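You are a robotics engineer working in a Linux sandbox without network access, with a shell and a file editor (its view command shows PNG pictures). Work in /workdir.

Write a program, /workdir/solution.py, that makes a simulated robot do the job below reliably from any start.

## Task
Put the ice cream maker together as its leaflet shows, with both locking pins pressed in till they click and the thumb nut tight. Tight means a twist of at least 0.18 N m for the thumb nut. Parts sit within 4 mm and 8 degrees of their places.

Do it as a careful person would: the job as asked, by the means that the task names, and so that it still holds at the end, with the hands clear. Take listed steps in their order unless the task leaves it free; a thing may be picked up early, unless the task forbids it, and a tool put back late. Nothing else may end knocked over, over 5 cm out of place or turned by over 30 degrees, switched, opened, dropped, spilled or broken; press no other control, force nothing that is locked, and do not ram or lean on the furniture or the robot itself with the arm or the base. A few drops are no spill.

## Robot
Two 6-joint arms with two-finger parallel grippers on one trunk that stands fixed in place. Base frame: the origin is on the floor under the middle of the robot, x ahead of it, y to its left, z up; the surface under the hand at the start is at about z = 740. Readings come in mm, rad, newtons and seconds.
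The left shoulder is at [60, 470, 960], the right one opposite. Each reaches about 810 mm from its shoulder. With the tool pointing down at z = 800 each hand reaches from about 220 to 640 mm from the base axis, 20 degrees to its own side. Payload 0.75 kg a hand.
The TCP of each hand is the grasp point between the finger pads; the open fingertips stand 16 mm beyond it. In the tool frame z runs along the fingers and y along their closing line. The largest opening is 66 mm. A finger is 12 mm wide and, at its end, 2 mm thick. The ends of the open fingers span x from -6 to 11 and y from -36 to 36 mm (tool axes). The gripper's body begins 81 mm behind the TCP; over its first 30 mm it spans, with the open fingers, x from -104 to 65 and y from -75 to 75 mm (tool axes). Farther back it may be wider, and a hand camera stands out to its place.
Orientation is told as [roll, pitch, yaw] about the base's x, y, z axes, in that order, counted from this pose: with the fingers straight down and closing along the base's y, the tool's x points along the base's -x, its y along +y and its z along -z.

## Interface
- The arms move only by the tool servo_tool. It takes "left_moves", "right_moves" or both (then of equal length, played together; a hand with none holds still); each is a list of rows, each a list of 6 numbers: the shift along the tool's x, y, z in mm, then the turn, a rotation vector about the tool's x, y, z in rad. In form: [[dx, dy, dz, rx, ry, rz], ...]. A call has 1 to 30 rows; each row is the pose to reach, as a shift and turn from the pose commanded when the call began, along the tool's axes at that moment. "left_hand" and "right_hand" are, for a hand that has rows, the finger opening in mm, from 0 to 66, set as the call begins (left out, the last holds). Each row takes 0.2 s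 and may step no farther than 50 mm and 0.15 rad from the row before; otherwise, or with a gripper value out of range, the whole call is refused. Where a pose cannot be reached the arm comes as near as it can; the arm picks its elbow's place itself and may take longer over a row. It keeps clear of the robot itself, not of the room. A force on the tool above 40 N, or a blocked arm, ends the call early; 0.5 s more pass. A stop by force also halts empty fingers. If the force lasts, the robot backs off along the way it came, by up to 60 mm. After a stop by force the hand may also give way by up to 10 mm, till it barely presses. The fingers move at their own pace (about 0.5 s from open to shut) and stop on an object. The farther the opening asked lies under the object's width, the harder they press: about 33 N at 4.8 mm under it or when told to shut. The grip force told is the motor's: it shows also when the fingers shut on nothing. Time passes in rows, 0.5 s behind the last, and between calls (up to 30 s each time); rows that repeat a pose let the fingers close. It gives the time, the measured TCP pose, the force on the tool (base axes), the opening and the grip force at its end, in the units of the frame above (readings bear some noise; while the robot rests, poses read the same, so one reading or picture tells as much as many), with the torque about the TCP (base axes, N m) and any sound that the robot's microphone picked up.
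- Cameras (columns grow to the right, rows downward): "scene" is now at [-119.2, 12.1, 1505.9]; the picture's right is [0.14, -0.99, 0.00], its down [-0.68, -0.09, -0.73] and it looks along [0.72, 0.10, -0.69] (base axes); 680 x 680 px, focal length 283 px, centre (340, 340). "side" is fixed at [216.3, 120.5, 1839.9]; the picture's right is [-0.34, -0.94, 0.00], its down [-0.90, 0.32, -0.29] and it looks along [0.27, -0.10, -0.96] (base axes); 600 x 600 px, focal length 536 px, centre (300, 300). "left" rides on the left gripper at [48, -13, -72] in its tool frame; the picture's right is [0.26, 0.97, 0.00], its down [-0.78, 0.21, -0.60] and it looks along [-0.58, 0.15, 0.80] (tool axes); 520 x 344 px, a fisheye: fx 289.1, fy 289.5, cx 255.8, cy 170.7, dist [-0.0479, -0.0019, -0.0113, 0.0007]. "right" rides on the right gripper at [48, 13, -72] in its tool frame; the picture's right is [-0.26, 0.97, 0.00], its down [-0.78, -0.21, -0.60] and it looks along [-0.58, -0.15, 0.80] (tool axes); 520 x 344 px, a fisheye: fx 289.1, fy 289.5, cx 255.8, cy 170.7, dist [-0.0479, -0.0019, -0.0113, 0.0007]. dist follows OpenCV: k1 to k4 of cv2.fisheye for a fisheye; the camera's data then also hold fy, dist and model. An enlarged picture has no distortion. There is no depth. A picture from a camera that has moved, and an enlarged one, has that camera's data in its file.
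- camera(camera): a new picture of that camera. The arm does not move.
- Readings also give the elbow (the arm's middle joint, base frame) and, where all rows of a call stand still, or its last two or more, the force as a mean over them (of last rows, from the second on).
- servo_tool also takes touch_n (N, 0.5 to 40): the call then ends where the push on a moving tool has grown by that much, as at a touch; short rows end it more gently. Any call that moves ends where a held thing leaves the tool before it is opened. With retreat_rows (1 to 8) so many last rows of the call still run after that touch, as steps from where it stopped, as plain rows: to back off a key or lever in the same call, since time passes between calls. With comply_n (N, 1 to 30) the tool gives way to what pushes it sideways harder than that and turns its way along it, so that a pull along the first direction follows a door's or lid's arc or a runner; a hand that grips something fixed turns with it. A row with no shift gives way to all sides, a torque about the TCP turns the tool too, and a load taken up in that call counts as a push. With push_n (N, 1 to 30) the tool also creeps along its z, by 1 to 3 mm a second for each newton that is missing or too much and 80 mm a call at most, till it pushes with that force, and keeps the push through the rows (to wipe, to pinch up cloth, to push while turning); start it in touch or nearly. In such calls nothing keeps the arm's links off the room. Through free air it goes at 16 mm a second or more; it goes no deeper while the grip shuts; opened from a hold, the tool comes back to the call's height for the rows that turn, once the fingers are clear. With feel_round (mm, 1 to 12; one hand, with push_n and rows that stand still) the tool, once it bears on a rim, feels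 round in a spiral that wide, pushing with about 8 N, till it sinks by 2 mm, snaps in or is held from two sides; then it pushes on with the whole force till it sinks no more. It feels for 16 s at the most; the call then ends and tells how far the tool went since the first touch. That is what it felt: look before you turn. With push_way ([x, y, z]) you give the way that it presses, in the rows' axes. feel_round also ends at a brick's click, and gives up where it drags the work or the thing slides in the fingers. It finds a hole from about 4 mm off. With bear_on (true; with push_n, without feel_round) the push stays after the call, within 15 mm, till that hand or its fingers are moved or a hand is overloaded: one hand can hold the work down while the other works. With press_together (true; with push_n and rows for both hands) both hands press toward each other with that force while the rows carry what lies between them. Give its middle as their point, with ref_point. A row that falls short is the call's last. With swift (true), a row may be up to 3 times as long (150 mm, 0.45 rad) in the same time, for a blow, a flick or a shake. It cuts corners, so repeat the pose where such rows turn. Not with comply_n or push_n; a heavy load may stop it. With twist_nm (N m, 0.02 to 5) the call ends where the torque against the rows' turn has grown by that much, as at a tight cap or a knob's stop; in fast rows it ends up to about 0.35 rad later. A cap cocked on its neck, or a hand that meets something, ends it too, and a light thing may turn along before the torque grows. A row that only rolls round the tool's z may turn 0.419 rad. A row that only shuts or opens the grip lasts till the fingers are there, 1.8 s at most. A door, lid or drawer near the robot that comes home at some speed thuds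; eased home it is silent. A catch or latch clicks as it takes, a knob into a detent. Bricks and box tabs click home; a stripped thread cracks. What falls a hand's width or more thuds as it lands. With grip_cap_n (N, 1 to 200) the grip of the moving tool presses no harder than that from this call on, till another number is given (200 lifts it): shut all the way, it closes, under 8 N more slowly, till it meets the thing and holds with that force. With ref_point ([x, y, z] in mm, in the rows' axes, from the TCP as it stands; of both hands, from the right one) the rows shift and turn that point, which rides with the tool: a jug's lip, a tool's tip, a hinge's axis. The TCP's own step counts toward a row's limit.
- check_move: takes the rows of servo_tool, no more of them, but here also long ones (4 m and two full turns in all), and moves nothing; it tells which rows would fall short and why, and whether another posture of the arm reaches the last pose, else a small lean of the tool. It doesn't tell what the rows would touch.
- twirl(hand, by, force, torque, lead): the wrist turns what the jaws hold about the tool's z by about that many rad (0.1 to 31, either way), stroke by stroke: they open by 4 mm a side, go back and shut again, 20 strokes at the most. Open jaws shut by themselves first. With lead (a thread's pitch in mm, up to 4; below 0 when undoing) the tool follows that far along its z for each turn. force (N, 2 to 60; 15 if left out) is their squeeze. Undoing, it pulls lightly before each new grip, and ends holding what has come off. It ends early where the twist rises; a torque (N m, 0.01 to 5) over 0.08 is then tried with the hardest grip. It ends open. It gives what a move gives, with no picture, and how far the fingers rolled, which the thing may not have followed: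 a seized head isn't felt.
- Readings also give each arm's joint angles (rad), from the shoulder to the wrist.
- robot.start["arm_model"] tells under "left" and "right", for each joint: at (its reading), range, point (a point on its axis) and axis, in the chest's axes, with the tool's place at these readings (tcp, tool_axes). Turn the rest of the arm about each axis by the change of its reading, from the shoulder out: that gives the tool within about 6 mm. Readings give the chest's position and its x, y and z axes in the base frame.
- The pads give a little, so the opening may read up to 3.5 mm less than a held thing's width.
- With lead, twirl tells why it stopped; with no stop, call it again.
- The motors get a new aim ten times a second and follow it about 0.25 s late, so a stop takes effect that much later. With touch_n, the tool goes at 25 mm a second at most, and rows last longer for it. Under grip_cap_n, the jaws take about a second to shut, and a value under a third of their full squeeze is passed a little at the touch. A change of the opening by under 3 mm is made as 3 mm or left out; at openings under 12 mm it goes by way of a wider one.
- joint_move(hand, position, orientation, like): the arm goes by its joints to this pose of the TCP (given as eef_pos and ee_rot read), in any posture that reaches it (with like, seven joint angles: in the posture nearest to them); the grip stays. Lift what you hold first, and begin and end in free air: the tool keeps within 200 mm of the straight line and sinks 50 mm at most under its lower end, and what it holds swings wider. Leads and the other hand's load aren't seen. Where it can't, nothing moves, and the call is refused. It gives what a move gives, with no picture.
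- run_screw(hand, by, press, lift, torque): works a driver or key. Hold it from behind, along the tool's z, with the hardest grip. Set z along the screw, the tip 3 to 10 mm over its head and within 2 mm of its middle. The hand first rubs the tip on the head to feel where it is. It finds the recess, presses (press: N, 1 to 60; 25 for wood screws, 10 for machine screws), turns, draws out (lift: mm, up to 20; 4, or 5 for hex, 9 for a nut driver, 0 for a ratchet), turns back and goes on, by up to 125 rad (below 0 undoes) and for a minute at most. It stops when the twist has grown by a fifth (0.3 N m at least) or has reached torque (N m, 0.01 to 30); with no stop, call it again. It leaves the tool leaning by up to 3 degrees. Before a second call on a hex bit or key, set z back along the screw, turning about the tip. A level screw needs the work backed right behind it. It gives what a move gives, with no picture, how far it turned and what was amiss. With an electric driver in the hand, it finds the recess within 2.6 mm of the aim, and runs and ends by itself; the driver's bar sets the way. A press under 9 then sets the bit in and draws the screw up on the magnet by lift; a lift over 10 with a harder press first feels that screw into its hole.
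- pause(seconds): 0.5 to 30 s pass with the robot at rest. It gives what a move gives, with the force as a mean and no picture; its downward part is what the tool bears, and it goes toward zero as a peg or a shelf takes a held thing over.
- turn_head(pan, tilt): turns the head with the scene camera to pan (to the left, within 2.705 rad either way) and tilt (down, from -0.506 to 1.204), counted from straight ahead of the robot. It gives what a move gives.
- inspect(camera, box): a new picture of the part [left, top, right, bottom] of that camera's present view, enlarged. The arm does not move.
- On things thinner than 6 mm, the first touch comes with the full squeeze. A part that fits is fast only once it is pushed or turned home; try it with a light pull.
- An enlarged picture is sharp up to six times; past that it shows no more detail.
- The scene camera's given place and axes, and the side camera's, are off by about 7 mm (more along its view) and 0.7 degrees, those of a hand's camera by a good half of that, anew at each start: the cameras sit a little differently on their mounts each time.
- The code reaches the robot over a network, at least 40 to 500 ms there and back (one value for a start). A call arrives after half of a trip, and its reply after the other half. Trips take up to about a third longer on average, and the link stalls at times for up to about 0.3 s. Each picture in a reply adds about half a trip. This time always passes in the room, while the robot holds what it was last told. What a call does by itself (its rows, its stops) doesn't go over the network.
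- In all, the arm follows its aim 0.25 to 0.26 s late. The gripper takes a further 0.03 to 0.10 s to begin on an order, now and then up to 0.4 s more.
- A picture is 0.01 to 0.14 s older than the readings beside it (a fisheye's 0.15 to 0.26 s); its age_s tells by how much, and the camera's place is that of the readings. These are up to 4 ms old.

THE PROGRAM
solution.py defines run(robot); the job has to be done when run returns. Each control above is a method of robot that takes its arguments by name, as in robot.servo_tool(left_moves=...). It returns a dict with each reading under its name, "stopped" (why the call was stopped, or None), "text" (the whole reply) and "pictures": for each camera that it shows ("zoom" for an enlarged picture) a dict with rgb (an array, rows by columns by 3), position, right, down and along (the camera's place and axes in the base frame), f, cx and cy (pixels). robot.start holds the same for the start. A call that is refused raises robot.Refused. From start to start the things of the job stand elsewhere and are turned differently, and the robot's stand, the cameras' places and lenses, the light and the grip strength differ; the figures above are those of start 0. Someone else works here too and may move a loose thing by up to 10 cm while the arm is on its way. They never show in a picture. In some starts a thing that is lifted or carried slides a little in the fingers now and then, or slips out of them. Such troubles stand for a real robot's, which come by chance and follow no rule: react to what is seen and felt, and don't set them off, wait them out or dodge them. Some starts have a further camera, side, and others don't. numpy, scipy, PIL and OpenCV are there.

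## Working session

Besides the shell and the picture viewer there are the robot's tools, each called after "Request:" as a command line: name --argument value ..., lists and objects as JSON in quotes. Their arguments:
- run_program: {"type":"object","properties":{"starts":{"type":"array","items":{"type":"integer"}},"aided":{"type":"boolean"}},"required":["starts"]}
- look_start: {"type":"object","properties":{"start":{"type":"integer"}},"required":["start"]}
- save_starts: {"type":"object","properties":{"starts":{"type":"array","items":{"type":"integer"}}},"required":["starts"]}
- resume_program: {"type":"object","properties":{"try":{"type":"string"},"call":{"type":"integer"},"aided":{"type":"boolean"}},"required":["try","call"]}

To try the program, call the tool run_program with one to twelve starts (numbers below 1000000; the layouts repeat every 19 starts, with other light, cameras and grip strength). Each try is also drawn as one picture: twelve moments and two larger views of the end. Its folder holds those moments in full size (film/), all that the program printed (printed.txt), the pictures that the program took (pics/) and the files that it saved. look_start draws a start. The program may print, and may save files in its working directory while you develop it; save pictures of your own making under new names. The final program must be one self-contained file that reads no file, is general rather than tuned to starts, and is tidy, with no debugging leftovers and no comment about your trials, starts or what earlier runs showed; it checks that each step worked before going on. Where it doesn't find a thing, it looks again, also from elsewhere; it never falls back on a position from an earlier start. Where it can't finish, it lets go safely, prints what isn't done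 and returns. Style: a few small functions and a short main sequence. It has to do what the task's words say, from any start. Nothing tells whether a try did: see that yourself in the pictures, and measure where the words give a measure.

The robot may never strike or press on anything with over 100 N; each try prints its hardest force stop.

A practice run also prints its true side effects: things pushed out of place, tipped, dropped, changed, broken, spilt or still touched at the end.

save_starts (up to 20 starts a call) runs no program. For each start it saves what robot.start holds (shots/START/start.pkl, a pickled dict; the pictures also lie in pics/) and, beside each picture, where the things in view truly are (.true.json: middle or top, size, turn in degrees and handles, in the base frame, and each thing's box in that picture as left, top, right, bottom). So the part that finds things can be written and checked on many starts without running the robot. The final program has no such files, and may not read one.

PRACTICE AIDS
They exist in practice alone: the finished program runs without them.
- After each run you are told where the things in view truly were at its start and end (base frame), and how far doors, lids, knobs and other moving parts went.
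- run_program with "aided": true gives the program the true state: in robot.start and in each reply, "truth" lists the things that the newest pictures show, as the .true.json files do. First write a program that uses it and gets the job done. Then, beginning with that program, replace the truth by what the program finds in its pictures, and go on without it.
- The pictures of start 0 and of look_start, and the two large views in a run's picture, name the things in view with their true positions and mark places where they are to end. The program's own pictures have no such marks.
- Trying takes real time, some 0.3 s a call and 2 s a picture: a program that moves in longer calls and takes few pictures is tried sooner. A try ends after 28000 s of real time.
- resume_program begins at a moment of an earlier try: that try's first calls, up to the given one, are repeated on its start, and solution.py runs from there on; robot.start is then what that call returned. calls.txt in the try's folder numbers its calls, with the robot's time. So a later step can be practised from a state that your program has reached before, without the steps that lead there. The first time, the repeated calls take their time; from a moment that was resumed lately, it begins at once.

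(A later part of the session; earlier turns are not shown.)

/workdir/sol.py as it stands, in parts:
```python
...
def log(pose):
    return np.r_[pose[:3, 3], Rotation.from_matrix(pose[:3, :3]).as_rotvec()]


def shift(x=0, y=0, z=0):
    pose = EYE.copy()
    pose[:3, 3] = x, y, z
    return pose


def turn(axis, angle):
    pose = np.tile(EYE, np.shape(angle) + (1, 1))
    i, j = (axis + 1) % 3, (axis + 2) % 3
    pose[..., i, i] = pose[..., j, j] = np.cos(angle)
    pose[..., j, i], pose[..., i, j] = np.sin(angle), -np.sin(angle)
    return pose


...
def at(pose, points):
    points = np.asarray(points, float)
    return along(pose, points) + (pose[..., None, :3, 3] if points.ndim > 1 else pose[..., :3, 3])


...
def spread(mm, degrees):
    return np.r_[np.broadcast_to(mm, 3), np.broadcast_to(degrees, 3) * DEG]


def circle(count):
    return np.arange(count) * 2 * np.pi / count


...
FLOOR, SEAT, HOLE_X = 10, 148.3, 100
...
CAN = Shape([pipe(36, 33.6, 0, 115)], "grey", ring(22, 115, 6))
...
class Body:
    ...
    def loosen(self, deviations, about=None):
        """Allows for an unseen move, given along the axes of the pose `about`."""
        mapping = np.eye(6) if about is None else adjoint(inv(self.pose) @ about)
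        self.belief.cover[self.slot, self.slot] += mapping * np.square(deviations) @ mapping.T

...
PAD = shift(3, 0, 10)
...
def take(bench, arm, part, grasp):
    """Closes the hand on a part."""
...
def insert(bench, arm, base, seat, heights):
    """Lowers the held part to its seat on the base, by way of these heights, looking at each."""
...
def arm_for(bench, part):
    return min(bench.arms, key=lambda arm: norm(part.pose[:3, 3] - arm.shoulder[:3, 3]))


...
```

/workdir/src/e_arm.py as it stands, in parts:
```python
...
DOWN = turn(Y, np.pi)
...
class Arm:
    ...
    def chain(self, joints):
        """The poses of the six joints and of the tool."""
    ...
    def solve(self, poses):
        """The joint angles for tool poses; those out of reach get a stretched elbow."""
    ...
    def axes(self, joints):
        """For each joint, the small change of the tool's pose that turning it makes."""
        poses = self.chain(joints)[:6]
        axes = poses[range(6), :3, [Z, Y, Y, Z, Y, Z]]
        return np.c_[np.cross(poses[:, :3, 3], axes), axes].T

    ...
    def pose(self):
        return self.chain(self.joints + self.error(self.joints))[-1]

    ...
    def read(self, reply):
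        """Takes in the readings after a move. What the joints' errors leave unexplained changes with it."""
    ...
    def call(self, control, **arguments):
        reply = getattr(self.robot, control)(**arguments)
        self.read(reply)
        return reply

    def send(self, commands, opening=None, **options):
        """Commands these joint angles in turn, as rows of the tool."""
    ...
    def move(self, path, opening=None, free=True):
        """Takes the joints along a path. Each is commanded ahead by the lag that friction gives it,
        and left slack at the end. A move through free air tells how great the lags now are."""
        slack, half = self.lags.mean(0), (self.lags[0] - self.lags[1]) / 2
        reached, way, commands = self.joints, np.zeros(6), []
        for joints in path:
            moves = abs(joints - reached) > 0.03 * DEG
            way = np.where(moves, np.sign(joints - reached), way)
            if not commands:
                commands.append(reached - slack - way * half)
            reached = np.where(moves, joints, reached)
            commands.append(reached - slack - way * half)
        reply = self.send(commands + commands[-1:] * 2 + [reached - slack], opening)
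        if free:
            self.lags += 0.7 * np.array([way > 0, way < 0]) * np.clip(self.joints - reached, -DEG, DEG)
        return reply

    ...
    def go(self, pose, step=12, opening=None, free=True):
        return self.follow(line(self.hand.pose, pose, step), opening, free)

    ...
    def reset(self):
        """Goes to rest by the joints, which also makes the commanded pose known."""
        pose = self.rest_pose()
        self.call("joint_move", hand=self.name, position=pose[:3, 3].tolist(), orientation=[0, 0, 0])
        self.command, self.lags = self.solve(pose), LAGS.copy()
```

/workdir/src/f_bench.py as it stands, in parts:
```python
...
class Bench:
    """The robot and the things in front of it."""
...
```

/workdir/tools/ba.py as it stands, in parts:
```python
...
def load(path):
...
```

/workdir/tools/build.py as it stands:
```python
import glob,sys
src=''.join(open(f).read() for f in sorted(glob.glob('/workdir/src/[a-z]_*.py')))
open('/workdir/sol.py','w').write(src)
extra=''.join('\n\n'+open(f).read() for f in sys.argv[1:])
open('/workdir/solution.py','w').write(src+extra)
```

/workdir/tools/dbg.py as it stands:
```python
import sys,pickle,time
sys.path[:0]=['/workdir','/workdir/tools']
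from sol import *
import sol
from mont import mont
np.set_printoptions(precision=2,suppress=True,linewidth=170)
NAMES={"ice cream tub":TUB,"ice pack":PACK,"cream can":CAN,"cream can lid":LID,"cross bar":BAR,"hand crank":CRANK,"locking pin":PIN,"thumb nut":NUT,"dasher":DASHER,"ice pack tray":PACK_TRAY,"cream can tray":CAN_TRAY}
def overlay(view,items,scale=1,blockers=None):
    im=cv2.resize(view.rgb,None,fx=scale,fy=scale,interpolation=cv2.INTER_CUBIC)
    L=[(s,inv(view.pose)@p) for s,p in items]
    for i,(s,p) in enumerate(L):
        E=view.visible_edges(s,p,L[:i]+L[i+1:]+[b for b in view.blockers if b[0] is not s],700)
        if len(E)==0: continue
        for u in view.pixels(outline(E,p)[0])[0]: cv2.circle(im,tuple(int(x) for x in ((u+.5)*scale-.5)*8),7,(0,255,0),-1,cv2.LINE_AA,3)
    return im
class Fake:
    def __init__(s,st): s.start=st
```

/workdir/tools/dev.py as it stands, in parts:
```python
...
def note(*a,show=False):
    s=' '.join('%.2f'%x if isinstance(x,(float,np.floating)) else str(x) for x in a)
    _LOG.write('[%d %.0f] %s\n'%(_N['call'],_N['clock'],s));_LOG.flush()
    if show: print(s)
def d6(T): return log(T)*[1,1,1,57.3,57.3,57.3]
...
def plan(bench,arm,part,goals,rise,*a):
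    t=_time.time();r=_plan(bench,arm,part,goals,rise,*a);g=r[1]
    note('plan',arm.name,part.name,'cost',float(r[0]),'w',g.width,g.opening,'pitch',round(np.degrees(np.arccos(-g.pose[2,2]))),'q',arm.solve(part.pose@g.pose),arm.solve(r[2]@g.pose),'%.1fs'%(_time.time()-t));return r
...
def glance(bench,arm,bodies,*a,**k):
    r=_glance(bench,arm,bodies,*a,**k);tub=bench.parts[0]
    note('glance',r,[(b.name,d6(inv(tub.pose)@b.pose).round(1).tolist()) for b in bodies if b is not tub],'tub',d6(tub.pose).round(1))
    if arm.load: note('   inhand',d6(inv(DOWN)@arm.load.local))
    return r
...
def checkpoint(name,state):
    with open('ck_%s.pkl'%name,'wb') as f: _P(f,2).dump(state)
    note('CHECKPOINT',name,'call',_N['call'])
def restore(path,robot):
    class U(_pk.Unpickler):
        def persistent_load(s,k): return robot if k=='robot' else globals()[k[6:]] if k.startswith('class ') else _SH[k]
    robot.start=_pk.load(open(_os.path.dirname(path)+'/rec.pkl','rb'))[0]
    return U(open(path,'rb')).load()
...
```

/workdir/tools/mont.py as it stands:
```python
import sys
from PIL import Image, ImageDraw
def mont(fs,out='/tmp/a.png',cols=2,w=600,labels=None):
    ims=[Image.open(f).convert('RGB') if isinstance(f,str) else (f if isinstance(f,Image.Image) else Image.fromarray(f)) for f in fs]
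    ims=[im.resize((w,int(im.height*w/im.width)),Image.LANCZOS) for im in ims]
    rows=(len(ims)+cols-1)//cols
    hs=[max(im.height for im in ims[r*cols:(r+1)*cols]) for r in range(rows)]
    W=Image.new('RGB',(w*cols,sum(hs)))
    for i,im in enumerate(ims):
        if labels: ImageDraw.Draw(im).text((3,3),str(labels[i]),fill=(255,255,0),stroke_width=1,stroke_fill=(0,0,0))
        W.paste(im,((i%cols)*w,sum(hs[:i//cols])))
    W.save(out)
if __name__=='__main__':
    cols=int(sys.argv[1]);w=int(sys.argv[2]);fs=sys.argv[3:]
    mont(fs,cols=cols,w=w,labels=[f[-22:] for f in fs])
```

```bash
cd /workdir && cat > /tmp/f.py <<'E'
import pickle,numpy as np
np.set_printoptions(precision=2,suppress=True,linewidth=200,formatter={'float':lambda x:'%5.2f'%x})
q0,D=pickle.load(open('runs/009_start22/d.pkl','rb'))
c=np.degrees(np.array([d[1][-1] for d in D])-q0);m=np.degrees(np.array([d[2] for d in D])-q0)
for i,d in enumerate(D): print('%-12s'%d[0],c[i],m[i]-[0,1.3,.3,.1,.15,0],np.round(d[4]).astype(int).tolist())
E
python3 /tmp/f.py; python3 - <<'E'
import pickle
st,rec=pickle.load(open('/workdir/runs/009_start22/rec.pkl','rb'))
print(rec[8][2]['text'])
E
```

```text
go           [ 0.00  0.00  0.00  0.00  0.00  0.00] [-0.09 -0.83 -0.03  0.05  0.43 -0.03] [-6, -12, -3]
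ramp         [ 0.06  0.30  0.15  0.08  0.14  0.08] [-0.06 -0.59 -0.10  0.04  0.26  0.02] [-5, -8, -1]
ramp         [ 0.12  0.60  0.30  0.15  0.27  0.16] [ 0.02 -0.34 -0.06  0.07  0.33  0.11] [-2, -6, 0]
ramp         [ 0.18  0.90  0.45  0.22  0.41  0.25] [ 0.22 -0.19 -0.10  0.01  0.43  0.32] [1, 2, 5]
ramp         [ 0.24  1.20  0.60  0.30  0.54  0.33] [ 0.19  0.00  0.22  0.32  0.35  0.31] [2, 1, 5]
ramp         [ 0.30  1.50  0.75  0.38  0.67  0.41] [ 0.21  0.51  0.35  0.34  0.70  0.18] [-3, -5, 0]
ramp         [ 0.36  1.80  0.90  0.45  0.81  0.50] [ 0.30  0.61  0.68  0.34  0.72  0.34] [2, 3, 6]
ramp         [ 0.42  2.10  1.05  0.52  0.95  0.58] [ 0.38  0.74  1.39  0.31  0.40  0.46] [-1, -3, 3]
ramp         [ 0.48  2.40  1.20  0.60  1.08  0.66] [ 0.51  1.13  1.58  0.38  0.41  0.48] [-3, -6, 0]
ramp         [ 0.54  2.70  1.35  0.67  1.22  0.74] [ 0.55  1.28  1.72  0.61  0.40  0.88] [1, 1, 4]
ramp         [ 0.60  3.00  1.50  0.75  1.35  0.82] [ 0.59  1.80  1.76  0.63  0.85  0.80] [-2, -3, 1]
ramp         [ 0.54  2.70  1.35  0.67  1.22  0.74] [ 0.61  1.84  1.73  0.57  0.99  0.83] [-3, -5, -1]
ramp         [ 0.48  2.40  1.20  0.60  1.08  0.66] [ 0.61  1.86  1.65  0.58  1.04  0.83] [-5, -9, -4]
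ramp         [ 0.42  2.10  1.05  0.52  0.95  0.58] [ 0.59  1.82  1.67  0.53  0.70  0.83] [-2, -2, -1]
ramp         [ 0.36  1.80  0.90  0.45  0.81  0.50] [ 0.60  1.81  1.64  0.51  0.70  0.84] [0, -1, -3]
ramp         [ 0.30  1.50  0.75  0.38  0.67  0.41] [ 0.47  1.80  1.60  0.42  0.53  0.73] [-4, -4, -4]
ramp         [ 0.24  1.20  0.60  0.30  0.54  0.33] [ 0.34  1.78  1.46  0.29 -0.02  0.63] [3, 6, -2]
ramp         [ 0.18  0.90  0.45  0.22  0.41  0.25] [ 0.30  1.72  1.07  0.30  0.18  0.58] [-3, -4, -6]
ramp         [ 0.12  0.60  0.30  0.15  0.27  0.16] [ 0.17  1.68  0.93  0.22  0.06  0.01] [3, 6, -3]
ramp         [ 0.06  0.30  0.15  0.08  0.14  0.08] [ 0.19  1.63  0.63  0.05  0.05  0.05] [-1, -2, -6]
ramp         [ 0.00  0.00  0.00  0.00  0.00  0.00] [-0.02  1.31  0.55  0.06  0.01 -0.11] [1, 4, -6]
ramp         [-0.06 -0.30 -0.15 -0.07 -0.14 -0.08] [-0.05  0.77  0.53 -0.05 -0.26 -0.14] [3, 6, -3]
ramp         [-0.12 -0.60 -0.30 -0.15 -0.27 -0.16] [-0.09  0.50  0.32 -0.13 -0.13 -0.19] [-1, -1, -6]
ramp         [-0.18 -0.90 -0.45 -0.22 -0.41 -0.25] [-0.14  0.33  0.19 -0.21 -0.60 -0.23] [2, 4, -3]
ramp         [-0.24 -1.20 -0.60 -0.30 -0.54 -0.33] [-0.38 -0.09  0.03 -0.23 -0.70 -0.37] [3, 6, -3]
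ramp         [-0.18 -0.90 -0.45 -0.22 -0.41 -0.25] [-0.39 -0.07 -0.07 -0.26 -0.67 -0.38] [4, 6, -1]
ramp         [-0.12 -0.60 -0.30 -0.15 -0.27 -0.16] [-0.27 -0.12 -0.01 -0.32 -0.78 -0.25] [2, 3, -2]
ramp         [-0.06 -0.30 -0.15 -0.07 -0.14 -0.08] [-0.04 -0.08 -0.07 -0.20 -0.43 -0.05] [1, 0, -3]
ramp         [ 0.00  0.00  0.00  0.00  0.00  0.00] [-0.04 -0.10 -0.07 -0.01 -0.12 -0.04] [-4, -4, -4]
ramp         [ 0.06  0.30  0.15  0.08  0.14  0.08] [-0.01 -0.09 -0.07 -0.08  0.03  0.06] [2, 0, 1]
ramp         [ 0.12  0.60  0.30  0.15  0.27  0.16] [ 0.01 -0.12  0.21  0.09  0.02  0.06] [2, 2, 2]
ramp         [ 0.18  0.90  0.45  0.22  0.41  0.25] [ 0.03 -0.11  0.47  0.28  0.03  0.06] [2, 4, 5]
ramp         [ 0.24  1.20  0.60  0.30  0.54  0.33] [ 0.10  0.10  0.47  0.24  0.04  0.08] [-2, -5, 1]
ramp         [ 0.30  1.50  0.75  0.38  0.67  0.41] [ 0.21  0.72  0.62  0.31  0.55  0.09] [-5, -11, -2]
ramp         [ 0.36  1.80  0.90  0.45  0.81  0.50] [ 0.31  0.89  0.55  0.35  0.55  0.19] [3, 4, 6]
speed1       [-1.50 -2.00 -2.00 -1.50 -1.50 -1.50] [-0.96 -0.55 -1.45 -1.62 -1.30 -0.75] [0, 0, -5]
stay         [-1.50 -2.00 -2.00 -1.50 -1.50 -1.50] [-0.99 -0.67 -1.41 -1.59 -1.48 -0.79] [0, 1, -6]
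speed1       [ 1.50  2.00  2.00  1.50  1.50  1.50] [ 1.33  1.11  0.92  1.33  1.32  1.20] [2, 2, 4]
stay         [ 1.50  2.00  2.00  1.50  1.50  1.50] [ 1.36  1.22  0.94  1.45  1.44  1.20] [0, 1, 4]
speed2       [-1.50 -2.00 -2.00 -1.50 -1.50 -1.50] [-1.18 -0.07 -1.90 -1.58 -1.35 -0.97] [1, 0, -6]
stay         [-1.50 -2.00 -2.00 -1.50 -1.50 -1.50] [-1.22 -0.14 -2.04 -1.59 -1.38 -1.13] [0, 1, -4]
speed2       [ 1.50  2.00  2.00  1.50  1.50  1.50] [ 1.44  1.28  1.29  1.42  0.72  1.31] [1, 1, 3]
stay         [ 1.50  2.00  2.00  1.50  1.50  1.50] [ 1.53  1.24  1.62  1.44  0.63  1.34] [1, 0, 4]
speed4       [-1.50 -2.00 -2.00 -1.50 -1.50 -1.50] [-1.16 -0.67 -1.30 -1.51 -1.38 -1.07] [0, 1, -6]
stay         [-1.50 -2.00 -2.00 -1.50 -1.50 -1.50] [-1.13 -0.84 -1.47 -1.61 -1.43 -1.05] [4, 6, -2]
speed4       [ 1.50  2.00  2.00  1.50  1.50  1.50] [ 1.36  0.57  1.82  1.29  1.16  1.30] [-1, -3, 1]
stay         [ 1.50  2.00  2.00  1.50  1.50  1.50] [ 1.39  0.81  1.87  1.39  1.53  1.65] [-3, -7, -1]
speed8       [-1.50 -2.00 -2.00 -1.50 -1.50 -1.50] [-1.37 -0.32 -2.23 -1.52 -1.23 -1.60] [-2, -1, -6]
stay         [-1.50 -2.00 -2.00 -1.50 -1.50 -1.50] [-1.45 -0.43 -2.16 -1.43 -1.35 -1.77] [3, 4, -3]
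speed8       [ 1.50  2.00  2.00  1.50  1.50  1.50] [ 1.49  1.02  1.40  1.19  1.18  1.28] [1, 2, 4]
stay         [ 1.50  2.00  2.00  1.50  1.50  1.50] [ 1.54  1.07  1.51  1.18  1.28  1.33] [1, 2, 4]
speed16      [-1.50 -2.00 -2.00 -1.50 -1.50 -1.50] [-1.20 -0.86 -1.44 -1.52 -1.48 -1.02] [4, 6, -3]
stay         [-1.50 -2.00 -2.00 -1.50 -1.50 -1.50] [-1.21 -0.83 -1.57 -1.53 -1.36 -0.93] [4, 6, -2]
speed16      [ 1.50  2.00  2.00  1.50  1.50  1.50] [ 1.56  0.68  2.18  1.18  0.75  1.36] [2, 3, 5]
stay         [ 1.50  2.00  2.00  1.50  1.50  1.50] [ 1.63  0.69  2.26  1.21  0.76  1.71] [0, -1, 1]
away         [-0.80 -4.00 -2.00 -1.00 -1.80 -1.10] [-0.48 -2.61 -1.39 -0.95 -1.76 -0.70] [0, 0, -6]
dither1.0_8  [ 0.00  0.00  0.00  0.00  0.00  0.00] [-0.19 -0.12  0.21 -0.01 -0.13 -0.18] [-4, -6, -4]
away         [ 0.80  4.00  2.00  1.00  1.80  1.10] [ 0.50  3.11  1.31  0.73  1.71  0.85] [2, 3, 4]
dither1.0_8  [ 0.00  0.00  0.00  0.00  0.00  0.00] [ 0.07  0.10  0.22  0.04 -0.07 -0.09] [1, 2, -1]
away         [-0.80 -4.00 -2.00 -1.00 -1.80 -1.10] [-0.60 -2.70 -1.56 -0.98 -1.73 -1.00] [0, 0, -6]
dither0.7_8  [ 0.00  0.00  0.00  0.00  0.00  0.00] [-0.05 -0.52  0.26 -0.10 -0.18  0.08] [-2, -2, 0]
away         [ 0.80  4.00  2.00  1.00  1.80  1.10] [ 0.91  2.44  2.54  0.81  0.80  1.22] [2, 2, 4]
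dither0.7_8  [ 0.00  0.00  0.00  0.00  0.00  0.00] [ 0.02  0.85  0.21 -0.08 -0.07  0.04] [1, 1, -4]
away         [-0.80 -4.00 -2.00 -1.00 -1.80 -1.10] [-0.80 -2.41 -2.40 -0.81 -1.19 -1.21] [-1, -2, -7]
dither0.7_14 [ 0.00  0.00  0.00  0.00  0.00  0.00] [ 0.21 -0.44 -0.18 -0.10 -0.06  0.26] [-3, -5, -2]
away         [ 0.80  4.00  2.00  1.00  1.80  1.10] [ 0.73  2.81  1.53  0.71  1.49  0.92] [1, 2, 3]
dither0.7_14 [ 0.00  0.00  0.00  0.00  0.00  0.00] [-0.12  1.10 -0.29  0.09 -0.02 -0.09] [6, 9, -1]
away         [-0.80 -4.00 -2.00 -1.00 -1.80 -1.10] [-0.45 -2.23 -2.15 -0.93 -1.25 -0.59] [0, 0, -7]
dither1.2_14 [ 0.00  0.00  0.00  0.00  0.00  0.00] [ 0.19 -0.15 -0.22 -0.07  0.05  0.31] [-2, -1, -1]
away         [ 0.80  4.00  2.00  1.00  1.80  1.10] [ 0.87  2.79  1.43  0.63  1.72  1.29] [2, 1, 4]
dither1.2_14 [ 0.00  0.00  0.00  0.00  0.00  0.00] [-0.06  0.12 -0.03 -0.05 -0.04 -0.10] [-4, -5, -4]
clock: 15.5
left_eef_pos: [301.3, 560.2, 1074.0]
left_ee_rot: [-0.009, 0.024, 0.002]
left_ft_force: [3.7, 1.8, 1.6]
left_ft_torque: [-0.03, 0.06, 0.01]
left_gripper_width: 66.0
left_grip_force: 0.1
left_joint angles: [-0.356, -0.318, 0.0, 1.855, -0.002, 1.63, -0.356]
left_elbow: [25.1, 457.0, 1264.1]
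right_eef_pos: [323.5, -62.9, 977.9]
right_ee_rot: [-0.019, -0.087, 0.6]
right_ft_force: [2.0, 2.7, 5.6]
right_ft_torque: [-0.28, 0.17, -0.02]
right_gripper_width: 66.0
right_grip_force: 0.1
right_joint angles: [1.018, 0.403, 0.0, 1.288, -0.054, 1.379, 0.426]
right_elbow: [150.9, -323.0, 1213.0]
right joints allow a turn about the tool's z of: [2.618, -3.491]
chest position: [0.1, 0.2, 959.9]
chest axes: [[1.0, 0.0, 0.0], [0.0, 1.0, 0.0], [0.0, 0.0, 1.0]]
head pan, tilt: [0.15, 0.909]
```

```bash
cd /workdir && cat > /tmp/f.py <<'E'
import sys;sys.path.insert(0,'/workdir/tools')
from dbg import *
np.set_printoptions(precision=2,suppress=True,linewidth=200,formatter={'float':lambda x:'%5.2f'%x})
q0,D=pickle.load(open('runs/009_start22/d.pkl','rb'))
st,rec=pickle.load(open('/workdir/runs/009_start22/rec.pkl','rb'))
b=Bench(Fake(st));a=b.arms[1]
E=[];T=[]
for d in D:
    q=d[2];A=a.axes(q);p=a.chain(q)[-1][:3,3]
    F=np.array(d[4]);M=np.array(d[5])
    tau=A[:3].T@F/1000+A[3:].T@(M+np.cross(p/1000,F))
    e=np.degrees(q-d[1][-1]);E.append(e);T.append(tau)
    if len(E)<56: print('%-12s'%d[0],e,tau)
E=np.array(E);T=np.array(T)
for j in range(6):
    k=np.polyfit(E[:,j],T[:,j],1);print(j,k*[57.3,1],np.std(T[:,j]-np.polyval(k,E[:,j])),np.std(T[:,j]))
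E
python3 /tmp/f.py
```

```text
go           [-0.09  0.47  0.27  0.15  0.58 -0.03] [-0.54  1.44  4.34 -0.03  3.04  0.01]
ramp         [-0.12  0.41  0.05  0.07  0.27 -0.06] [-0.24  0.02  2.42  0.01  1.97  0.01]
ramp         [-0.10  0.36 -0.06  0.02  0.21 -0.05] [-0.63 -0.22  1.25 -0.23  0.94 -0.01]
ramp         [ 0.04  0.21 -0.25 -0.12  0.18  0.07] [-0.07 -2.31 -2.03 -0.14 -0.51 -0.05]
ramp         [-0.05  0.10 -0.08  0.12 -0.04 -0.02] [-0.67 -2.18 -2.00 -0.37 -0.52 -0.02]
ramp         [-0.09  0.31 -0.10  0.07  0.18 -0.23] [ 0.03 -0.50  0.90  0.01  0.75 -0.00]
ramp         [-0.06  0.11  0.08 -0.01  0.06 -0.16] [-0.12 -2.33 -2.21 -0.12 -0.42  0.00]
ramp         [-0.04 -0.06  0.64 -0.12 -0.40 -0.12] [-0.21 -1.35 -0.19 -0.12  0.47 -0.02]
ramp         [ 0.03  0.03  0.68 -0.12 -0.52 -0.18] [-0.24 -0.38  1.21 -0.10  0.97 -0.03]
ramp         [ 0.01 -0.12  0.67  0.04 -0.66  0.14] [-0.09 -2.20 -1.78 -0.02 -0.41  0.02]
ramp         [-0.01  0.10  0.56 -0.02 -0.35 -0.02] [ 0.02 -0.90  0.25 -0.02  0.49 -0.04]
ramp         [ 0.07  0.44  0.68 -0.00 -0.08  0.09] [-0.28  0.33  1.68 -0.04  1.13  0.03]
ramp         [ 0.13  0.76  0.75  0.08  0.11  0.17] [-0.10  2.02  3.75  0.13  1.97  0.03]
ramp         [ 0.17  1.02  0.92  0.11 -0.09  0.25] [ 0.29  0.55  1.07  0.28  0.71  0.03]
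ramp         [ 0.24  1.31  1.04  0.16  0.04  0.34] [-0.25  1.40  1.04  0.05  0.18  0.03]
ramp         [ 0.17  1.60  1.15  0.14  0.01  0.32] [ 0.41  2.20  2.66  0.35  1.12  0.05]
ramp         [ 0.10  1.88  1.16  0.09 -0.41  0.30] [ 0.21  1.10 -0.92  0.17 -1.04  0.03]
ramp         [ 0.12  2.12  0.92  0.18 -0.08  0.33] [ 0.03  2.51  2.72  0.19  0.75  0.02]
ramp         [ 0.05  2.38  0.93  0.17 -0.06 -0.16] [ 0.34  1.79 -0.44  0.26 -1.01  0.03]
ramp         [ 0.13  2.63  0.78  0.08  0.06 -0.03] [-0.26  2.71  2.13  0.09  0.26  0.02]
ramp         [-0.02  2.61  0.85  0.16  0.16 -0.11] [ 0.52  3.19  1.25  0.21 -0.44 -0.00]
ramp         [ 0.01  2.37  0.98  0.13  0.02 -0.06] [ 0.57  1.99 -0.31  0.34 -1.05  0.04]
ramp         [ 0.03  2.40  0.92  0.12  0.29 -0.02] [-0.04  2.90  2.23 -0.02  0.52  0.00]
ramp         [ 0.04  2.53  0.94  0.11 -0.04  0.02] [ 0.34  2.07  0.50  0.28 -0.40  0.04]
ramp         [-0.14  2.41  0.93  0.17 -0.01 -0.04] [ 0.35  2.02 -0.13  0.18 -0.88  0.00]
ramp         [-0.21  2.13  0.68  0.07 -0.12 -0.13] [-0.14  1.00 -1.02  0.03 -1.25  0.02]
ramp         [-0.15  1.78  0.59 -0.07 -0.36 -0.09] [-0.01  0.92 -0.30  0.11 -0.90  0.00]
ramp         [ 0.02  1.52  0.38 -0.03 -0.15  0.03] [-0.49  0.95  0.49 -0.06 -0.28  0.02]
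ramp         [-0.04  1.20  0.23  0.09  0.03 -0.04] [ 0.36  1.32  2.12  0.13  0.86  0.01]
ramp         [-0.07  0.91  0.08 -0.06  0.05 -0.02] [-0.58 -0.64 -0.72 -0.23 -0.49 -0.01]
ramp         [-0.11  0.58  0.21  0.04 -0.10 -0.10] [-0.16 -0.99 -1.45 -0.05 -0.83 -0.02]
ramp         [-0.15  0.29  0.32  0.15 -0.22 -0.19] [ 0.20 -2.22 -2.36 -0.08 -0.62 -0.02]
ramp         [-0.14  0.20  0.17  0.04 -0.35 -0.25] [-0.47 -0.72  0.65 -0.18  0.71 -0.03]
ramp         [-0.09  0.52  0.17  0.03  0.03 -0.33] [-1.05  0.57  3.22 -0.38  2.10 -0.01]
ramp         [-0.05  0.39 -0.05 -0.00 -0.11 -0.31] [-0.16 -2.39 -2.53 -0.12 -0.67 -0.00]
speed1       [ 0.54  2.75  0.85 -0.02  0.35  0.75] [ 0.07  2.95  2.03  0.26  0.47  0.05]
stay         [ 0.51  2.63  0.89  0.01  0.17  0.71] [ 0.16  3.32  2.21  0.28  0.42  0.04]
speed1       [-0.17  0.41 -0.78 -0.07 -0.03 -0.30] [-0.38 -2.25 -2.13 -0.33 -0.82 -0.03]
stay         [-0.14  0.52 -0.76  0.05  0.09 -0.30] [ 0.07 -2.32 -1.86 -0.12 -0.57 -0.01]
speed2       [ 0.32  3.23  0.40  0.02  0.30  0.53] [-0.35  3.12  2.01  0.13  0.35  0.08]
stay         [ 0.28  3.16  0.26  0.01  0.27  0.37] [ 0.02  2.50  1.55  0.22  0.21  0.06]
speed2       [-0.06  0.58 -0.41  0.02 -0.63 -0.19] [-0.23 -1.63 -1.55 -0.21 -0.68 -0.02]
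stay         [ 0.03  0.54 -0.08  0.04 -0.72 -0.16] [-0.40 -2.36 -1.71 -0.33 -0.35 -0.05]
speed4       [ 0.34  2.63  1.00  0.09  0.27  0.43] [ 0.01  3.11  1.97  0.22  0.34  0.05]
stay         [ 0.37  2.46  0.83 -0.01  0.22  0.45] [ 0.17  1.89 -0.43  0.19 -1.06  0.03]
speed4       [-0.14 -0.13  0.12 -0.11 -0.19 -0.20] [-0.39 -0.97  0.01 -0.21  0.27 -0.02]
stay         [-0.11  0.11  0.17 -0.01  0.18  0.15] [-0.36  0.16  1.96 -0.15  1.29 -0.08]
speed8       [ 0.13  2.98  0.07  0.08  0.42 -0.10] [ 0.75  2.96  2.43  0.49  0.47  0.04]
stay         [ 0.05  2.87  0.14  0.17  0.30 -0.27] [ 0.16  1.93  0.06  0.14 -0.80 -0.00]
speed8       [-0.01  0.32 -0.30 -0.21 -0.17 -0.22] [ 0.09 -2.28 -2.09 -0.12 -0.69 -0.04]
stay         [ 0.04  0.37 -0.19 -0.22 -0.07 -0.17] [ 0.02 -2.05 -2.01 -0.11 -0.68 -0.02]
speed16      [ 0.30  2.44  0.86  0.08  0.17  0.48] [ 0.06  2.20 -0.23  0.13 -1.03  0.03]
stay         [ 0.29  2.47  0.73  0.07  0.29  0.57] [ 0.06  1.73 -0.43  0.12 -1.01  0.04]
speed16      [ 0.06 -0.02  0.48 -0.22 -0.60 -0.14] [ 0.15 -2.30 -2.30 -0.08 -0.70 -0.02]
stay         [ 0.13 -0.01  0.56 -0.19 -0.59  0.21] [-0.25 -0.84 -0.40 -0.17 -0.09 -0.05]
0 [22.84 -0.06] 0.31334807829516337 0.3206236843909417
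1 [89.51 -1.51] 0.8942965722130809 1.9089902716554976
2 [87.15 -0.23] 1.6582021494217076 1.8007157481621465
3 [47.52  0.00] 0.17038448485073826 0.19503841087341905
4 [50.09  0.04] 0.8788342322592035 0.9192100485153504
5 [ 4.57  0.00] 0.027540814826214594 0.03438407735667683
```

```bash
cd /workdir && cat > /tmp/f.py <<'E'
import sys;sys.path.insert(0,'/workdir/tools')
from dbg import *
np.set_printoptions(precision=2,suppress=True,linewidth=200,formatter={'float':lambda x:'%5.2f'%x})
q0,D=pickle.load(open('runs/009_start22/d.pkl','rb'))
st,rec=pickle.load(open('/workdir/runs/009_start22/rec.pkl','rb'))
b=Bench(Fake(st));a=b.arms[1]
R=turn(Z,-q0[0])
for d in D[:56]:
    q=d[2];M=R@a.chain(q)[-1];C=R@a.chain(d[1][-1])[-1]
    print('%-9s'%d[0],(M-C)[:3,3],np.degrees(log(M@inv(C))[3:]),np.degrees(np.array(d[3])[[0,1,3,4,5,6]]-q),d[6])
E
python3 /tmp/f.py; python3 - <<'E'
import pickle
st,rec=pickle.load(open('/workdir/runs/009_start22/rec.pkl','rb'))
print({k:v for k,v in st.items() if k not in('pictures','text','truth')})
E
```

```text
go        [-2.76 -0.31 -5.80] [ 0.14  1.31 -0.11] [-0.01  0.02 -0.09 -0.02  0.10  0.01] 9.3
ramp      [-0.92 -0.79 -3.90] [ 0.06  0.73 -0.08] [ 0.01  0.07 -0.02 -0.01  0.10  0.02] 10.3
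ramp      [-0.32 -0.77 -2.82] [ 0.01  0.51 -0.06] [ 0.04 -0.01 -0.06  0.02  0.08 -0.07] 11.4
ramp      [ 0.47 -0.06 -0.45] [-0.11  0.14 -0.03] [-0.04 -0.05 -0.02  0.08 -0.02 -0.05] 12.4
ramp      [ 0.49  0.04 -0.40] [ 0.12 -0.02 -0.04] [-0.01 -0.01  0.01 -0.01  0.06 -0.16] 13.5
ramp      [-0.12 -0.50 -2.17] [ 0.05  0.40  0.13] [-0.03  0.05 -0.07 -0.03  0.06 -0.02] 14.5
ramp      [-0.52 -0.57 -1.35] [-0.02  0.26  0.09] [-0.00 -0.04  0.12 -0.02 -0.08 -0.06] 15.5
ramp      [-1.29 -0.78 -2.85] [-0.12  0.19  0.11] [-0.02  0.06  0.04  0.13  0.02 -0.07] 16.6
ramp      [-1.04 -0.12 -3.76] [-0.12  0.20  0.25] [ 0.07  0.07  0.02  0.05  0.00 -0.04] 17.6
ramp      [-0.55  0.21 -2.49] [ 0.05 -0.11 -0.10] [ 0.03  0.08 -0.12 -0.01  0.13 -0.09] 18.6
ramp      [-1.14 -0.16 -3.74] [-0.02  0.31  0.03] [-0.01  0.08 -0.04 -0.03  0.08 -0.01] 19.7
ramp      [-2.57  0.60 -7.29] [-0.01  1.04 -0.01] [-0.03  0.04 -0.01  0.03  0.06 -0.05] 20.7
ramp      [-3.47  1.32 -10.46] [ 0.07  1.62 -0.05] [-0.03  0.02  0.06  0.03  0.01 -0.04] 21.7
ramp      [-3.38  1.81 -13.55] [ 0.10  1.84 -0.09] [-0.01  0.06 -0.07 -0.04  0.05 -0.04] 22.8
ramp      [-4.23  2.53 -16.65] [ 0.16  2.37 -0.13] [-0.02  0.08 -0.04 -0.02  0.06 -0.05] 23.8
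ramp      [-4.43  1.88 -19.77] [ 0.14  2.74 -0.17] [-0.00 -0.03  0.00  0.02 -0.00 -0.06] 24.9
ramp      [-2.89  1.12 -22.20] [ 0.10  2.62 -0.20] [ 0.02 -0.01 -0.03  0.03  0.03 -0.08] 25.9
ramp      [-2.83  1.65 -23.05] [ 0.19  2.95 -0.23] [ 0.05  0.05 -0.04  0.01  0.06 -0.02] 26.9
ramp      [-2.73  1.02 -25.42] [ 0.15  3.27  0.19] [ 0.01 -0.03 -0.02 -0.02  0.06 -0.02] 28.0
ramp      [-2.30  1.41 -26.80] [ 0.07  3.48  0.15] [-0.01  0.03 -0.01  0.03  0.08 -0.07] 29.0
ramp      [-2.73  0.42 -27.10] [ 0.15  3.62  0.07] [-0.03 -0.06 -0.04  0.02  0.01 -0.02] 30.0
ramp      [-2.67  0.54 -25.81] [ 0.12  3.37  0.05] [-0.00  0.08 -0.02 -0.04  0.10  0.01] 31.1
ramp      [-3.16  0.66 -25.94] [ 0.13  3.62  0.02] [-0.01 -0.05  0.08  0.04 -0.15 -0.06] 32.1
ramp      [-1.82  0.73 -27.08] [ 0.13  3.42  0.01] [ 0.04  0.07  0.04  0.01  0.04 -0.02] 33.1
ramp      [-1.80 -0.64 -26.14] [ 0.18  3.33 -0.11] [-0.07  0.08 -0.15  0.04  0.15 -0.04] 34.2
ramp      [-0.75 -1.55 -22.18] [ 0.06  2.70 -0.07] [ 0.05  0.06 -0.04 -0.06 -0.00 -0.03] 35.2
ramp      [ 0.11 -1.55 -18.44] [-0.07  2.02 -0.04] [ 0.05  0.00 -0.11  0.00  0.10 -0.10] 36.3
ramp      [-0.02  0.07 -15.11] [-0.02  1.75 -0.00] [-0.01 -0.04 -0.05  0.00  0.04  0.04] 37.3
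ramp      [-0.31 -0.07 -11.60] [ 0.08  1.46 -0.01] [-0.01 -0.02 -0.05  0.04  0.07 -0.09] 38.4
ramp      [ 0.02 -0.79 -8.20] [-0.06  1.04 -0.05] [-0.04 -0.03 -0.05  0.11 -0.02 -0.19] 39.5
ramp      [-0.18 -0.80 -6.12] [ 0.02  0.69 -0.01] [ 0.06 -0.01  0.02 -0.06  0.11 -0.08] 40.5
ramp      [-0.41 -0.72 -4.25] [ 0.13  0.41  0.04] [ 0.03  0.10 -0.08 -0.08 -0.02 -0.07] 41.5
ramp      [ 0.60 -1.07 -2.50] [ 0.02  0.03  0.12] [-0.03  0.07  0.04  0.08  0.09 -0.04] 42.5
ramp      [-0.60 -0.68 -5.37] [ 0.00  0.73  0.23] [-0.03  0.13 -0.10  0.01  0.21 -0.04] 43.6
ramp      [ 0.68 -0.42 -3.05] [-0.02  0.26  0.26] [ 0.04 -0.04  0.08 -0.03 -0.02  0.09] 44.6
speed1    [-1.29  4.69 -29.31] [ 0.22  3.88 -0.22] [ 0.05  0.02  0.07  0.04 -0.06 -0.07] 45.7
stay      [-0.91  4.45 -28.41] [ 0.23  3.63 -0.20] [-0.03  0.03 -0.08  0.02  0.12 -0.03] 46.7
speed1    [ 3.50 -1.55  0.77] [-0.08 -0.40  0.15] [ 0.05  0.08 -0.00  0.08  0.02 -0.01] 47.7
stay      [ 2.99 -0.93 -0.33] [ 0.04 -0.14  0.15] [ 0.02  0.03 -0.02  0.07  0.12 -0.01] 48.8
speed2    [ 0.81  2.82 -30.91] [ 0.22  3.88 -0.22] [-0.07  0.06 -0.11  0.01  0.11 -0.19] 49.8
stay      [ 1.39  2.47 -29.41] [ 0.17  3.65 -0.10] [-0.03  0.13 -0.14  0.01  0.13 -0.03] 50.9
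speed2    [ 4.01 -0.29 -2.63] [ 0.03 -0.44  0.15] [-0.00 -0.03  0.14 -0.02 -0.07 -0.12] 51.9
stay      [ 2.95  0.46 -3.93] [ 0.05 -0.26  0.21] [ 0.03  0.02 -0.01  0.08  0.02  0.02] 52.9
speed4    [-1.75  3.34 -29.11] [ 0.26  3.86 -0.10] [ 0.02  0.03 -0.08 -0.06  0.13  0.03] 54.4
stay      [-1.06  3.18 -26.61] [ 0.16  3.47 -0.09] [-0.01  0.03  0.09  0.04 -0.04  0.00] 55.4
speed4    [ 0.17 -1.51  0.47] [-0.11 -0.20  0.08] [ 0.02 -0.01  0.01  0.00  0.00 -0.06] 57.0
stay      [-1.31 -1.02 -1.83] [-0.01  0.45 -0.27] [-0.00  0.04 -0.04 -0.10  0.09 -0.06] 58.1
speed8    [ 1.35  1.39 -26.81] [ 0.15  3.47  0.20] [-0.06 -0.03  0.05  0.00  0.04 -0.13] 60.3
stay      [ 1.40  0.94 -26.21] [ 0.20  3.32  0.28] [ 0.03  0.08 -0.13 -0.09  0.16  0.03] 61.3
speed8    [ 1.94 -0.75 -1.03] [-0.22 -0.15  0.25] [-0.05  0.06 -0.09  0.05  0.16 -0.03] 63.6
stay      [ 1.15 -0.43 -2.03] [-0.23  0.11  0.24] [ 0.02  0.01 -0.02  0.06  0.05 -0.08] 64.6
speed16   [-1.04  2.96 -26.61] [ 0.26  3.43 -0.18] [-0.06  0.05 -0.06 -0.00  0.12 -0.02] 68.5
stay      [-0.94  2.79 -26.11] [ 0.26  3.43 -0.29] [-0.04  0.02  0.08  0.01  0.00 -0.12] 69.5
speed16   [ 0.10 -0.26 -2.23] [-0.22 -0.15  0.25] [-0.00  0.00 -0.00  0.05  0.01 -0.11] 73.3
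stay      [-0.32  0.42 -2.83] [-0.17 -0.04 -0.04] [-0.07 -0.01  0.03  0.02 -0.00 -0.06] 74.5
away      [-0.15  3.28 -29.19] [ 0.29  3.76 -0.09] [-0.03 -0.04  0.01  0.07  0.11 -0.06] 75.9
{'stopped': None, 'clock': 0.0, 'left_eef_pos': [309.1, 173.4, 1119.5], 'left_ee_rot': [0.009, 0.005, 0.0], 'left_ft_force': [0.2, -0.4, -0.3], 'left_ft_torque': [0.02, -0.01, 0.02], 'left_gripper_width': 66.0, 'left_grip_force': 0.2, 'left_joint angles': [0.873, 0.127, 0.0, 1.21, 0.0, 1.813, 0.871], 'left_elbow': [123.0, 395.1, 1249.9], 'right_eef_pos': [325.5, -137.8, 999.7], 'right_ee_rot': [-0.009, 0.009, 0.002], 'right_ft_force': [0.2, 1.1, 0.8], 'right_ft_torque': [-0.06, 0.03, -0.02], 'right_gripper_width': 66.0, 'right_grip_force': 0.1, 'right_joint angles': [0.895, 0.243, 0.0, 1.454, 0.002, 1.457, 0.894], 'right_elbow': [141.1, -368.0, 1236.7], 'chest position': [0.1, 0.2, 959.9], 'chest axes': [[1.0, 0.0, 0.0], [0.0, 1.0, 0.0], [0.0, 0.0, 1.0]], 'head pan, tilt': [0.15, 0.909], 'arm_model': {'left': {'at': [0.87266, 0.12811, 0.0, 1.21021, -0.0007, 1.81357, 0.87092], 'range': [[-3.05433, 3.05433], [-1.81514, 1.22173], [0.0, 0.0], [0.03491, 3.10669], [-3.05433, 3.05433], [-1.8326, 2.19911], [-3.05433, 3.05433]], 'point': [[60.0, 470.0, -48.1], [60.0, 470.0, 0.0], [60.0, 470.0, 0.0], [122.6, 395.4, 289.9], [247.7, 246.3, 336.0], [310.3, 171.8, 359.1], [309.6, 172.6, 254.3]], 'axis': [[0.0, 0.0, -1.0], [0.766, 0.6428, 0.0], [0.0, 0.0, 0.0], [0.766, 0.6428, 0.0], [-0.6255, 0.7454, -0.2304], [0.7659, 0.6429, 0.0008], [0.006, -0.0083, 0.9999]], 'slides': [False, False, False, False, False, False, False], 'tcp': [309.1, 173.4, 159.3], 'tool_axes': [[-1.0, 0.0007, 0.0052], [0.0008, 1.0, 0.0083], [-0.0052, 0.0083, -1.0]]}, 'right': {'at': [0.89623, 0.24312, 0.0, 1.45316, 0.0014, 1.45752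, 0.89396], 'range': [[-3.05433, 3.05433], [-1.81514, 1.22173], [0.0, 0.0], [0.03491, 3.10669], [-3.05433, 3.05433], [-1.8326, 2.19911], [-3.05433, 3.05433]], 'point': [[60.0, -470.0, -48.0], [60.0, -470.0, 0.0], [60.0, -470.0, 0.0], [141.2, -368.5, 276.9], [265.1, -213.5, 251.8], [327.1, -136.0, 239.3], [326.2, -136.9, 134.6]], 'axis': [[0.0, 0.0, 1.0], [-0.7809, 0.6246, 0.0], [0.0, 0.0, 0.0], [-0.7809, 0.6246, 0.0], [0.6197, 0.7748, -0.1251], [-0.7808, 0.6248, 0.0014], [-0.0087, -0.0086, -0.9999]], 'slides': [False, False, False, False, False, False, False], 'tcp': [325.5, -137.8, 39.6], 'tool_axes': [[-1.0, -0.0011, 0.0079], [-0.0012, 1.0, -0.0086], [-0.0079, -0.0086, -0.9999]]}}}
```

```bash
cd /workdir && cat > e2.py <<'E'
@guarded
def run(robot):
    b=Bench(robot)
    for a in b.arms: a.reset()
    a=b.arms[1]
    q0=a.solve(shift(330,-60,1000)@turn(Z,0.9)@DOWN)
    a.send([q0]*3);T0=a.chain(q0)[-1];D={}
    def S(tag,rows,n,**k):
        L=[]
        for i in range(n):
            r=a.call('servo_tool',right_moves=rows,**k);L.append(d6(inv(T0)@a.chain(a.joints)[-1]))
        D[tag]=L=np.array(L);note(tag,'mean',L.mean(0),'sd',L.std(0),show=True)
        note(L[:,0].round(1).tolist(),show=True);note(L[:,1].round(1).tolist(),show=True)
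    z=[0.]*6
    S('A',[[12,12,0,0,0,0]]*2+[z]*2,16)
    S('zero',[z]*2,8)
    S('B',[[12,12,0,0,0,0]]*2+[z]*8,10)
    S('C',[[12*k/8,12*k/8,0,0,0,0] for k in range(8,-1,-1)],12)
    S('tiny',[[.3,.3,0,0,0,0],z],12)
    S('touch',[[12,12,0,0,0,0]]*2+[z]*2,10,touch_n=30)
    _pk.dump((q0,D),open('d.pkl','wb'))
E
python3 tools/build.py tools/dev.py e2.py
```

```text
(no output)
```

Request:
run_program --starts '[22]' --aided true

```text
start 22: the program ran to its end; ended at 133 s after 71 calls; force stops 0; side effects: none; picture: runs/010_start22/film.png
truly, at the start (base frame, mm): ice cream tub middle [500.0, 34.0, 818.0], turned 11.0 degrees; ice pack middle [431.0, 318.0, 808.0], turned -105.0 degrees; ice pack middle [496.0, 390.0, 808.0], turned 99.0 degrees; ice pack middle [555.0, 275.0, 808.0], turned 0.0 degrees; ice pack middle [555.0, 215.0, 808.0], turned 0.0 degrees; cream can middle [482.0, -202.0, 803.0], turned 2.0 degrees; dasher middle [646.0, -259.0, 825.0], turned -128.0 degrees; cream can lid middle [385.0, -168.0, 757.0], turned -93.0 degrees; cross bar middle [333.0, 396.0, 760.0], turned -72.0 degrees; hand crank middle [402.0, -316.0, 775.0], turned 70.0 degrees; locking pin middle [475.0, 322.0, 757.0], turned -123.0 degrees; locking pin middle [608.0, 367.0, 753.0], turned -14.0 degrees; thumb nut middle [438.0, 262.0, 754.0], turned 91.0 degrees; cream can tray middle [441.0, -237.0, 753.0], turned -93.0 degrees; ice pack tray middle [470.0, 305.0, 755.0], turned -90.0 degrees
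truly, at the end (base frame, mm): ice cream tub middle [500.0, 34.0, 818.0], turned 11.0 degrees; ice pack middle [431.0, 318.0, 808.0], turned -105.0 degrees; ice pack middle [496.0, 390.0, 808.0], turned 99.0 degrees; ice pack middle [555.0, 275.0, 808.0], turned 0.0 degrees; ice pack middle [555.0, 215.0, 808.0], turned 0.0 degrees; cream can middle [482.0, -202.0, 803.0], turned 2.0 degrees; dasher middle [646.0, -259.0, 825.0], turned -128.0 degrees; cream can lid middle [385.0, -168.0, 757.0], turned -93.0 degrees; cross bar middle [333.0, 396.0, 760.0], turned -72.0 degrees; hand crank middle [402.0, -316.0, 775.0], turned 70.0 degrees; locking pin middle [475.0, 322.0, 757.0], turned -123.0 degrees; locking pin middle [608.0, 367.0, 753.0], turned -14.0 degrees; thumb nut middle [438.0, 262.0, 754.0], turned 91.0 degrees; cream can tray middle [441.0, -237.0, 753.0], turned -93.0 degrees
A mean [ 2.36  1.53  6.93  0.02  0.85 -0.09] sd [0.59 1.04 1.08 0.04 0.1  0.06]
[2.2, 1.4, 1.5, 1.7, 2.6, 2.3, 3.4, 1.9, 2.6, 1.9, 2.6, 2.0, 2.9, 3.5, 2.7, 2.5]
[1.5, 1.0, 1.2, 1.5, 3.1, 0.6, 1.2, 1.9, 2.9, 1.1, 0.2, 1.7, 2.2, 3.8, 0.0, 0.4]
zero mean [ 1.66  0.32  5.9   0.12  0.74 -0.07] sd [0.32 0.06 0.17 0.   0.02 0.04]
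[2.2, 2.0, 1.8, 1.7, 1.5, 1.5, 1.3, 1.2]
[0.3, 0.4, 0.4, 0.3, 0.3, 0.2, 0.4, 0.3]
B mean [ 2.15  1.71  7.07  0.1   0.84 -0.01] sd [0.47 0.82 1.01 0.03 0.14 0.02]
[2.2, 2.6, 2.1, 2.1, 3.1, 2.4, 1.8, 1.2, 2.1, 2.0]
[1.1, 1.9, 2.9, 1.5, -0.1, 1.1, 2.1, 1.8, 2.2, 2.5]
C mean [ 2.43  1.23  7.56  0.1   0.93 -0.12] sd [0.55 0.56 1.48 0.02 0.14 0.03]
[1.6, 2.2, 3.0, 2.5, 1.7, 2.5, 2.4, 2.8, 2.8, 1.7, 2.4, 3.5]
[0.5, 1.0, 1.6, 2.0, 1.1, 1.5, 1.6, 2.0, 1.5, -0.1, 1.2, 1.0]
tiny mean [ 1.74  0.27  7.95  0.12  0.91 -0.12] sd [0.57 0.27 0.78 0.   0.1  0.  ]
[2.9, 2.8, 2.1, 1.9, 1.8, 1.7, 1.6, 1.5, 1.4, 1.2, 1.2, 1.0]
[0.9, 0.1, 0.0, 0.0, -0.0, 0.1, 0.1, 0.1, 0.4, 0.5, 0.5, 0.5]
touch mean [ 2.12  1.02  6.1   0.12  0.84 -0.11] sd [0.71 0.72 1.45 0.   0.09 0.02]
[1.9, 1.8, 3.4, 2.2, 2.3, 2.3, 3.2, 1.9, 1.1, 1.1]
[0.6, 0.7, 0.1, 0.8, 1.3, 2.5, 1.3, 1.9, 0.8, 0.1]
calls 71 pics 0 clock 132.70 real 123
```

```bash
cd /workdir && python3 - <<'E'
import re
s=open('src/e_arm.py').read()
s=s.replace("self.lags += 0.7 * np.array","self.lags += 0.5 * np.array")
open('src/e_arm.py','w').write(s)
E
cat > e3.py <<'E'
def feel(arm,radius,force=8):
    way=(-arm.hand.pose[Z,:3]).tolist()
    r=arm.call('servo_tool',**{arm.name+'_moves':[[0]*6]*2},push_n=force,feel_round=radius,push_way=way)
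    note('FEEL',r['text'].split('\n')[:3],r['clock'],show=True)
    return r
@guarded
def run(robot):
    b=restore('/workdir/runs/007_start22/ck_near.pkl',robot);tub=b.parts[0]
    of=lambda s:[p for p in b.parts if p.shape is s]
    part=of(CAN)[0];arm=arm_for(b,part)
    cost,grasp,goal=plan(b,arm,part,tub.pose@shift(z=FLOOR)@turn(Z,circle(24)),130);seat=inv(tub.pose)@goal
    take(b,arm,part,grasp);arm.go(shift(z=50)@arm.hand.pose)
    insert(b,arm,tub,seat,[130,80,40,36])
    checkpoint('hover',b)
    note('before',d6(inv(tub.pose)@part.pose),show=True)
    r=feel(arm,4);note('after',d6(inv(tub.pose)@part.pose),show=True)
    p=arm.hand.pose
    r=arm.call('servo_tool',**{arm.name+'_moves':[[0]*6]*2});note('zero',d6(inv(p)@arm.hand.pose),r['text'].split('\n')[:2],show=True)
    part.loosen(spread(1.5,3),arm.hand.pose@PAD);tub.loosen(spread([3,3,0],[0,0,2]))
    glance(b,arm,[tub,part],at(tub.pose,[0,0,70]),80);note('seen',d6(inv(tub.pose)@part.pose),show=True)
E
python3 tools/build.py tools/dev.py e3.py; grep -n CHECK runs/007_start22/log.txt; sed -n 44,47p runs/007_start22/calls.txt | cut -c1-150
```

```text
93:[27 81] CHECKPOINT stock call 27
115:[45 128] CHECKPOINT near call 45
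175:[77 186] CHECKPOINT can call 77
44 124.5 s servo_tool
45 127.9 s servo_tool
46 137.9 s servo_tool
47 139.7 s servo_tool
```

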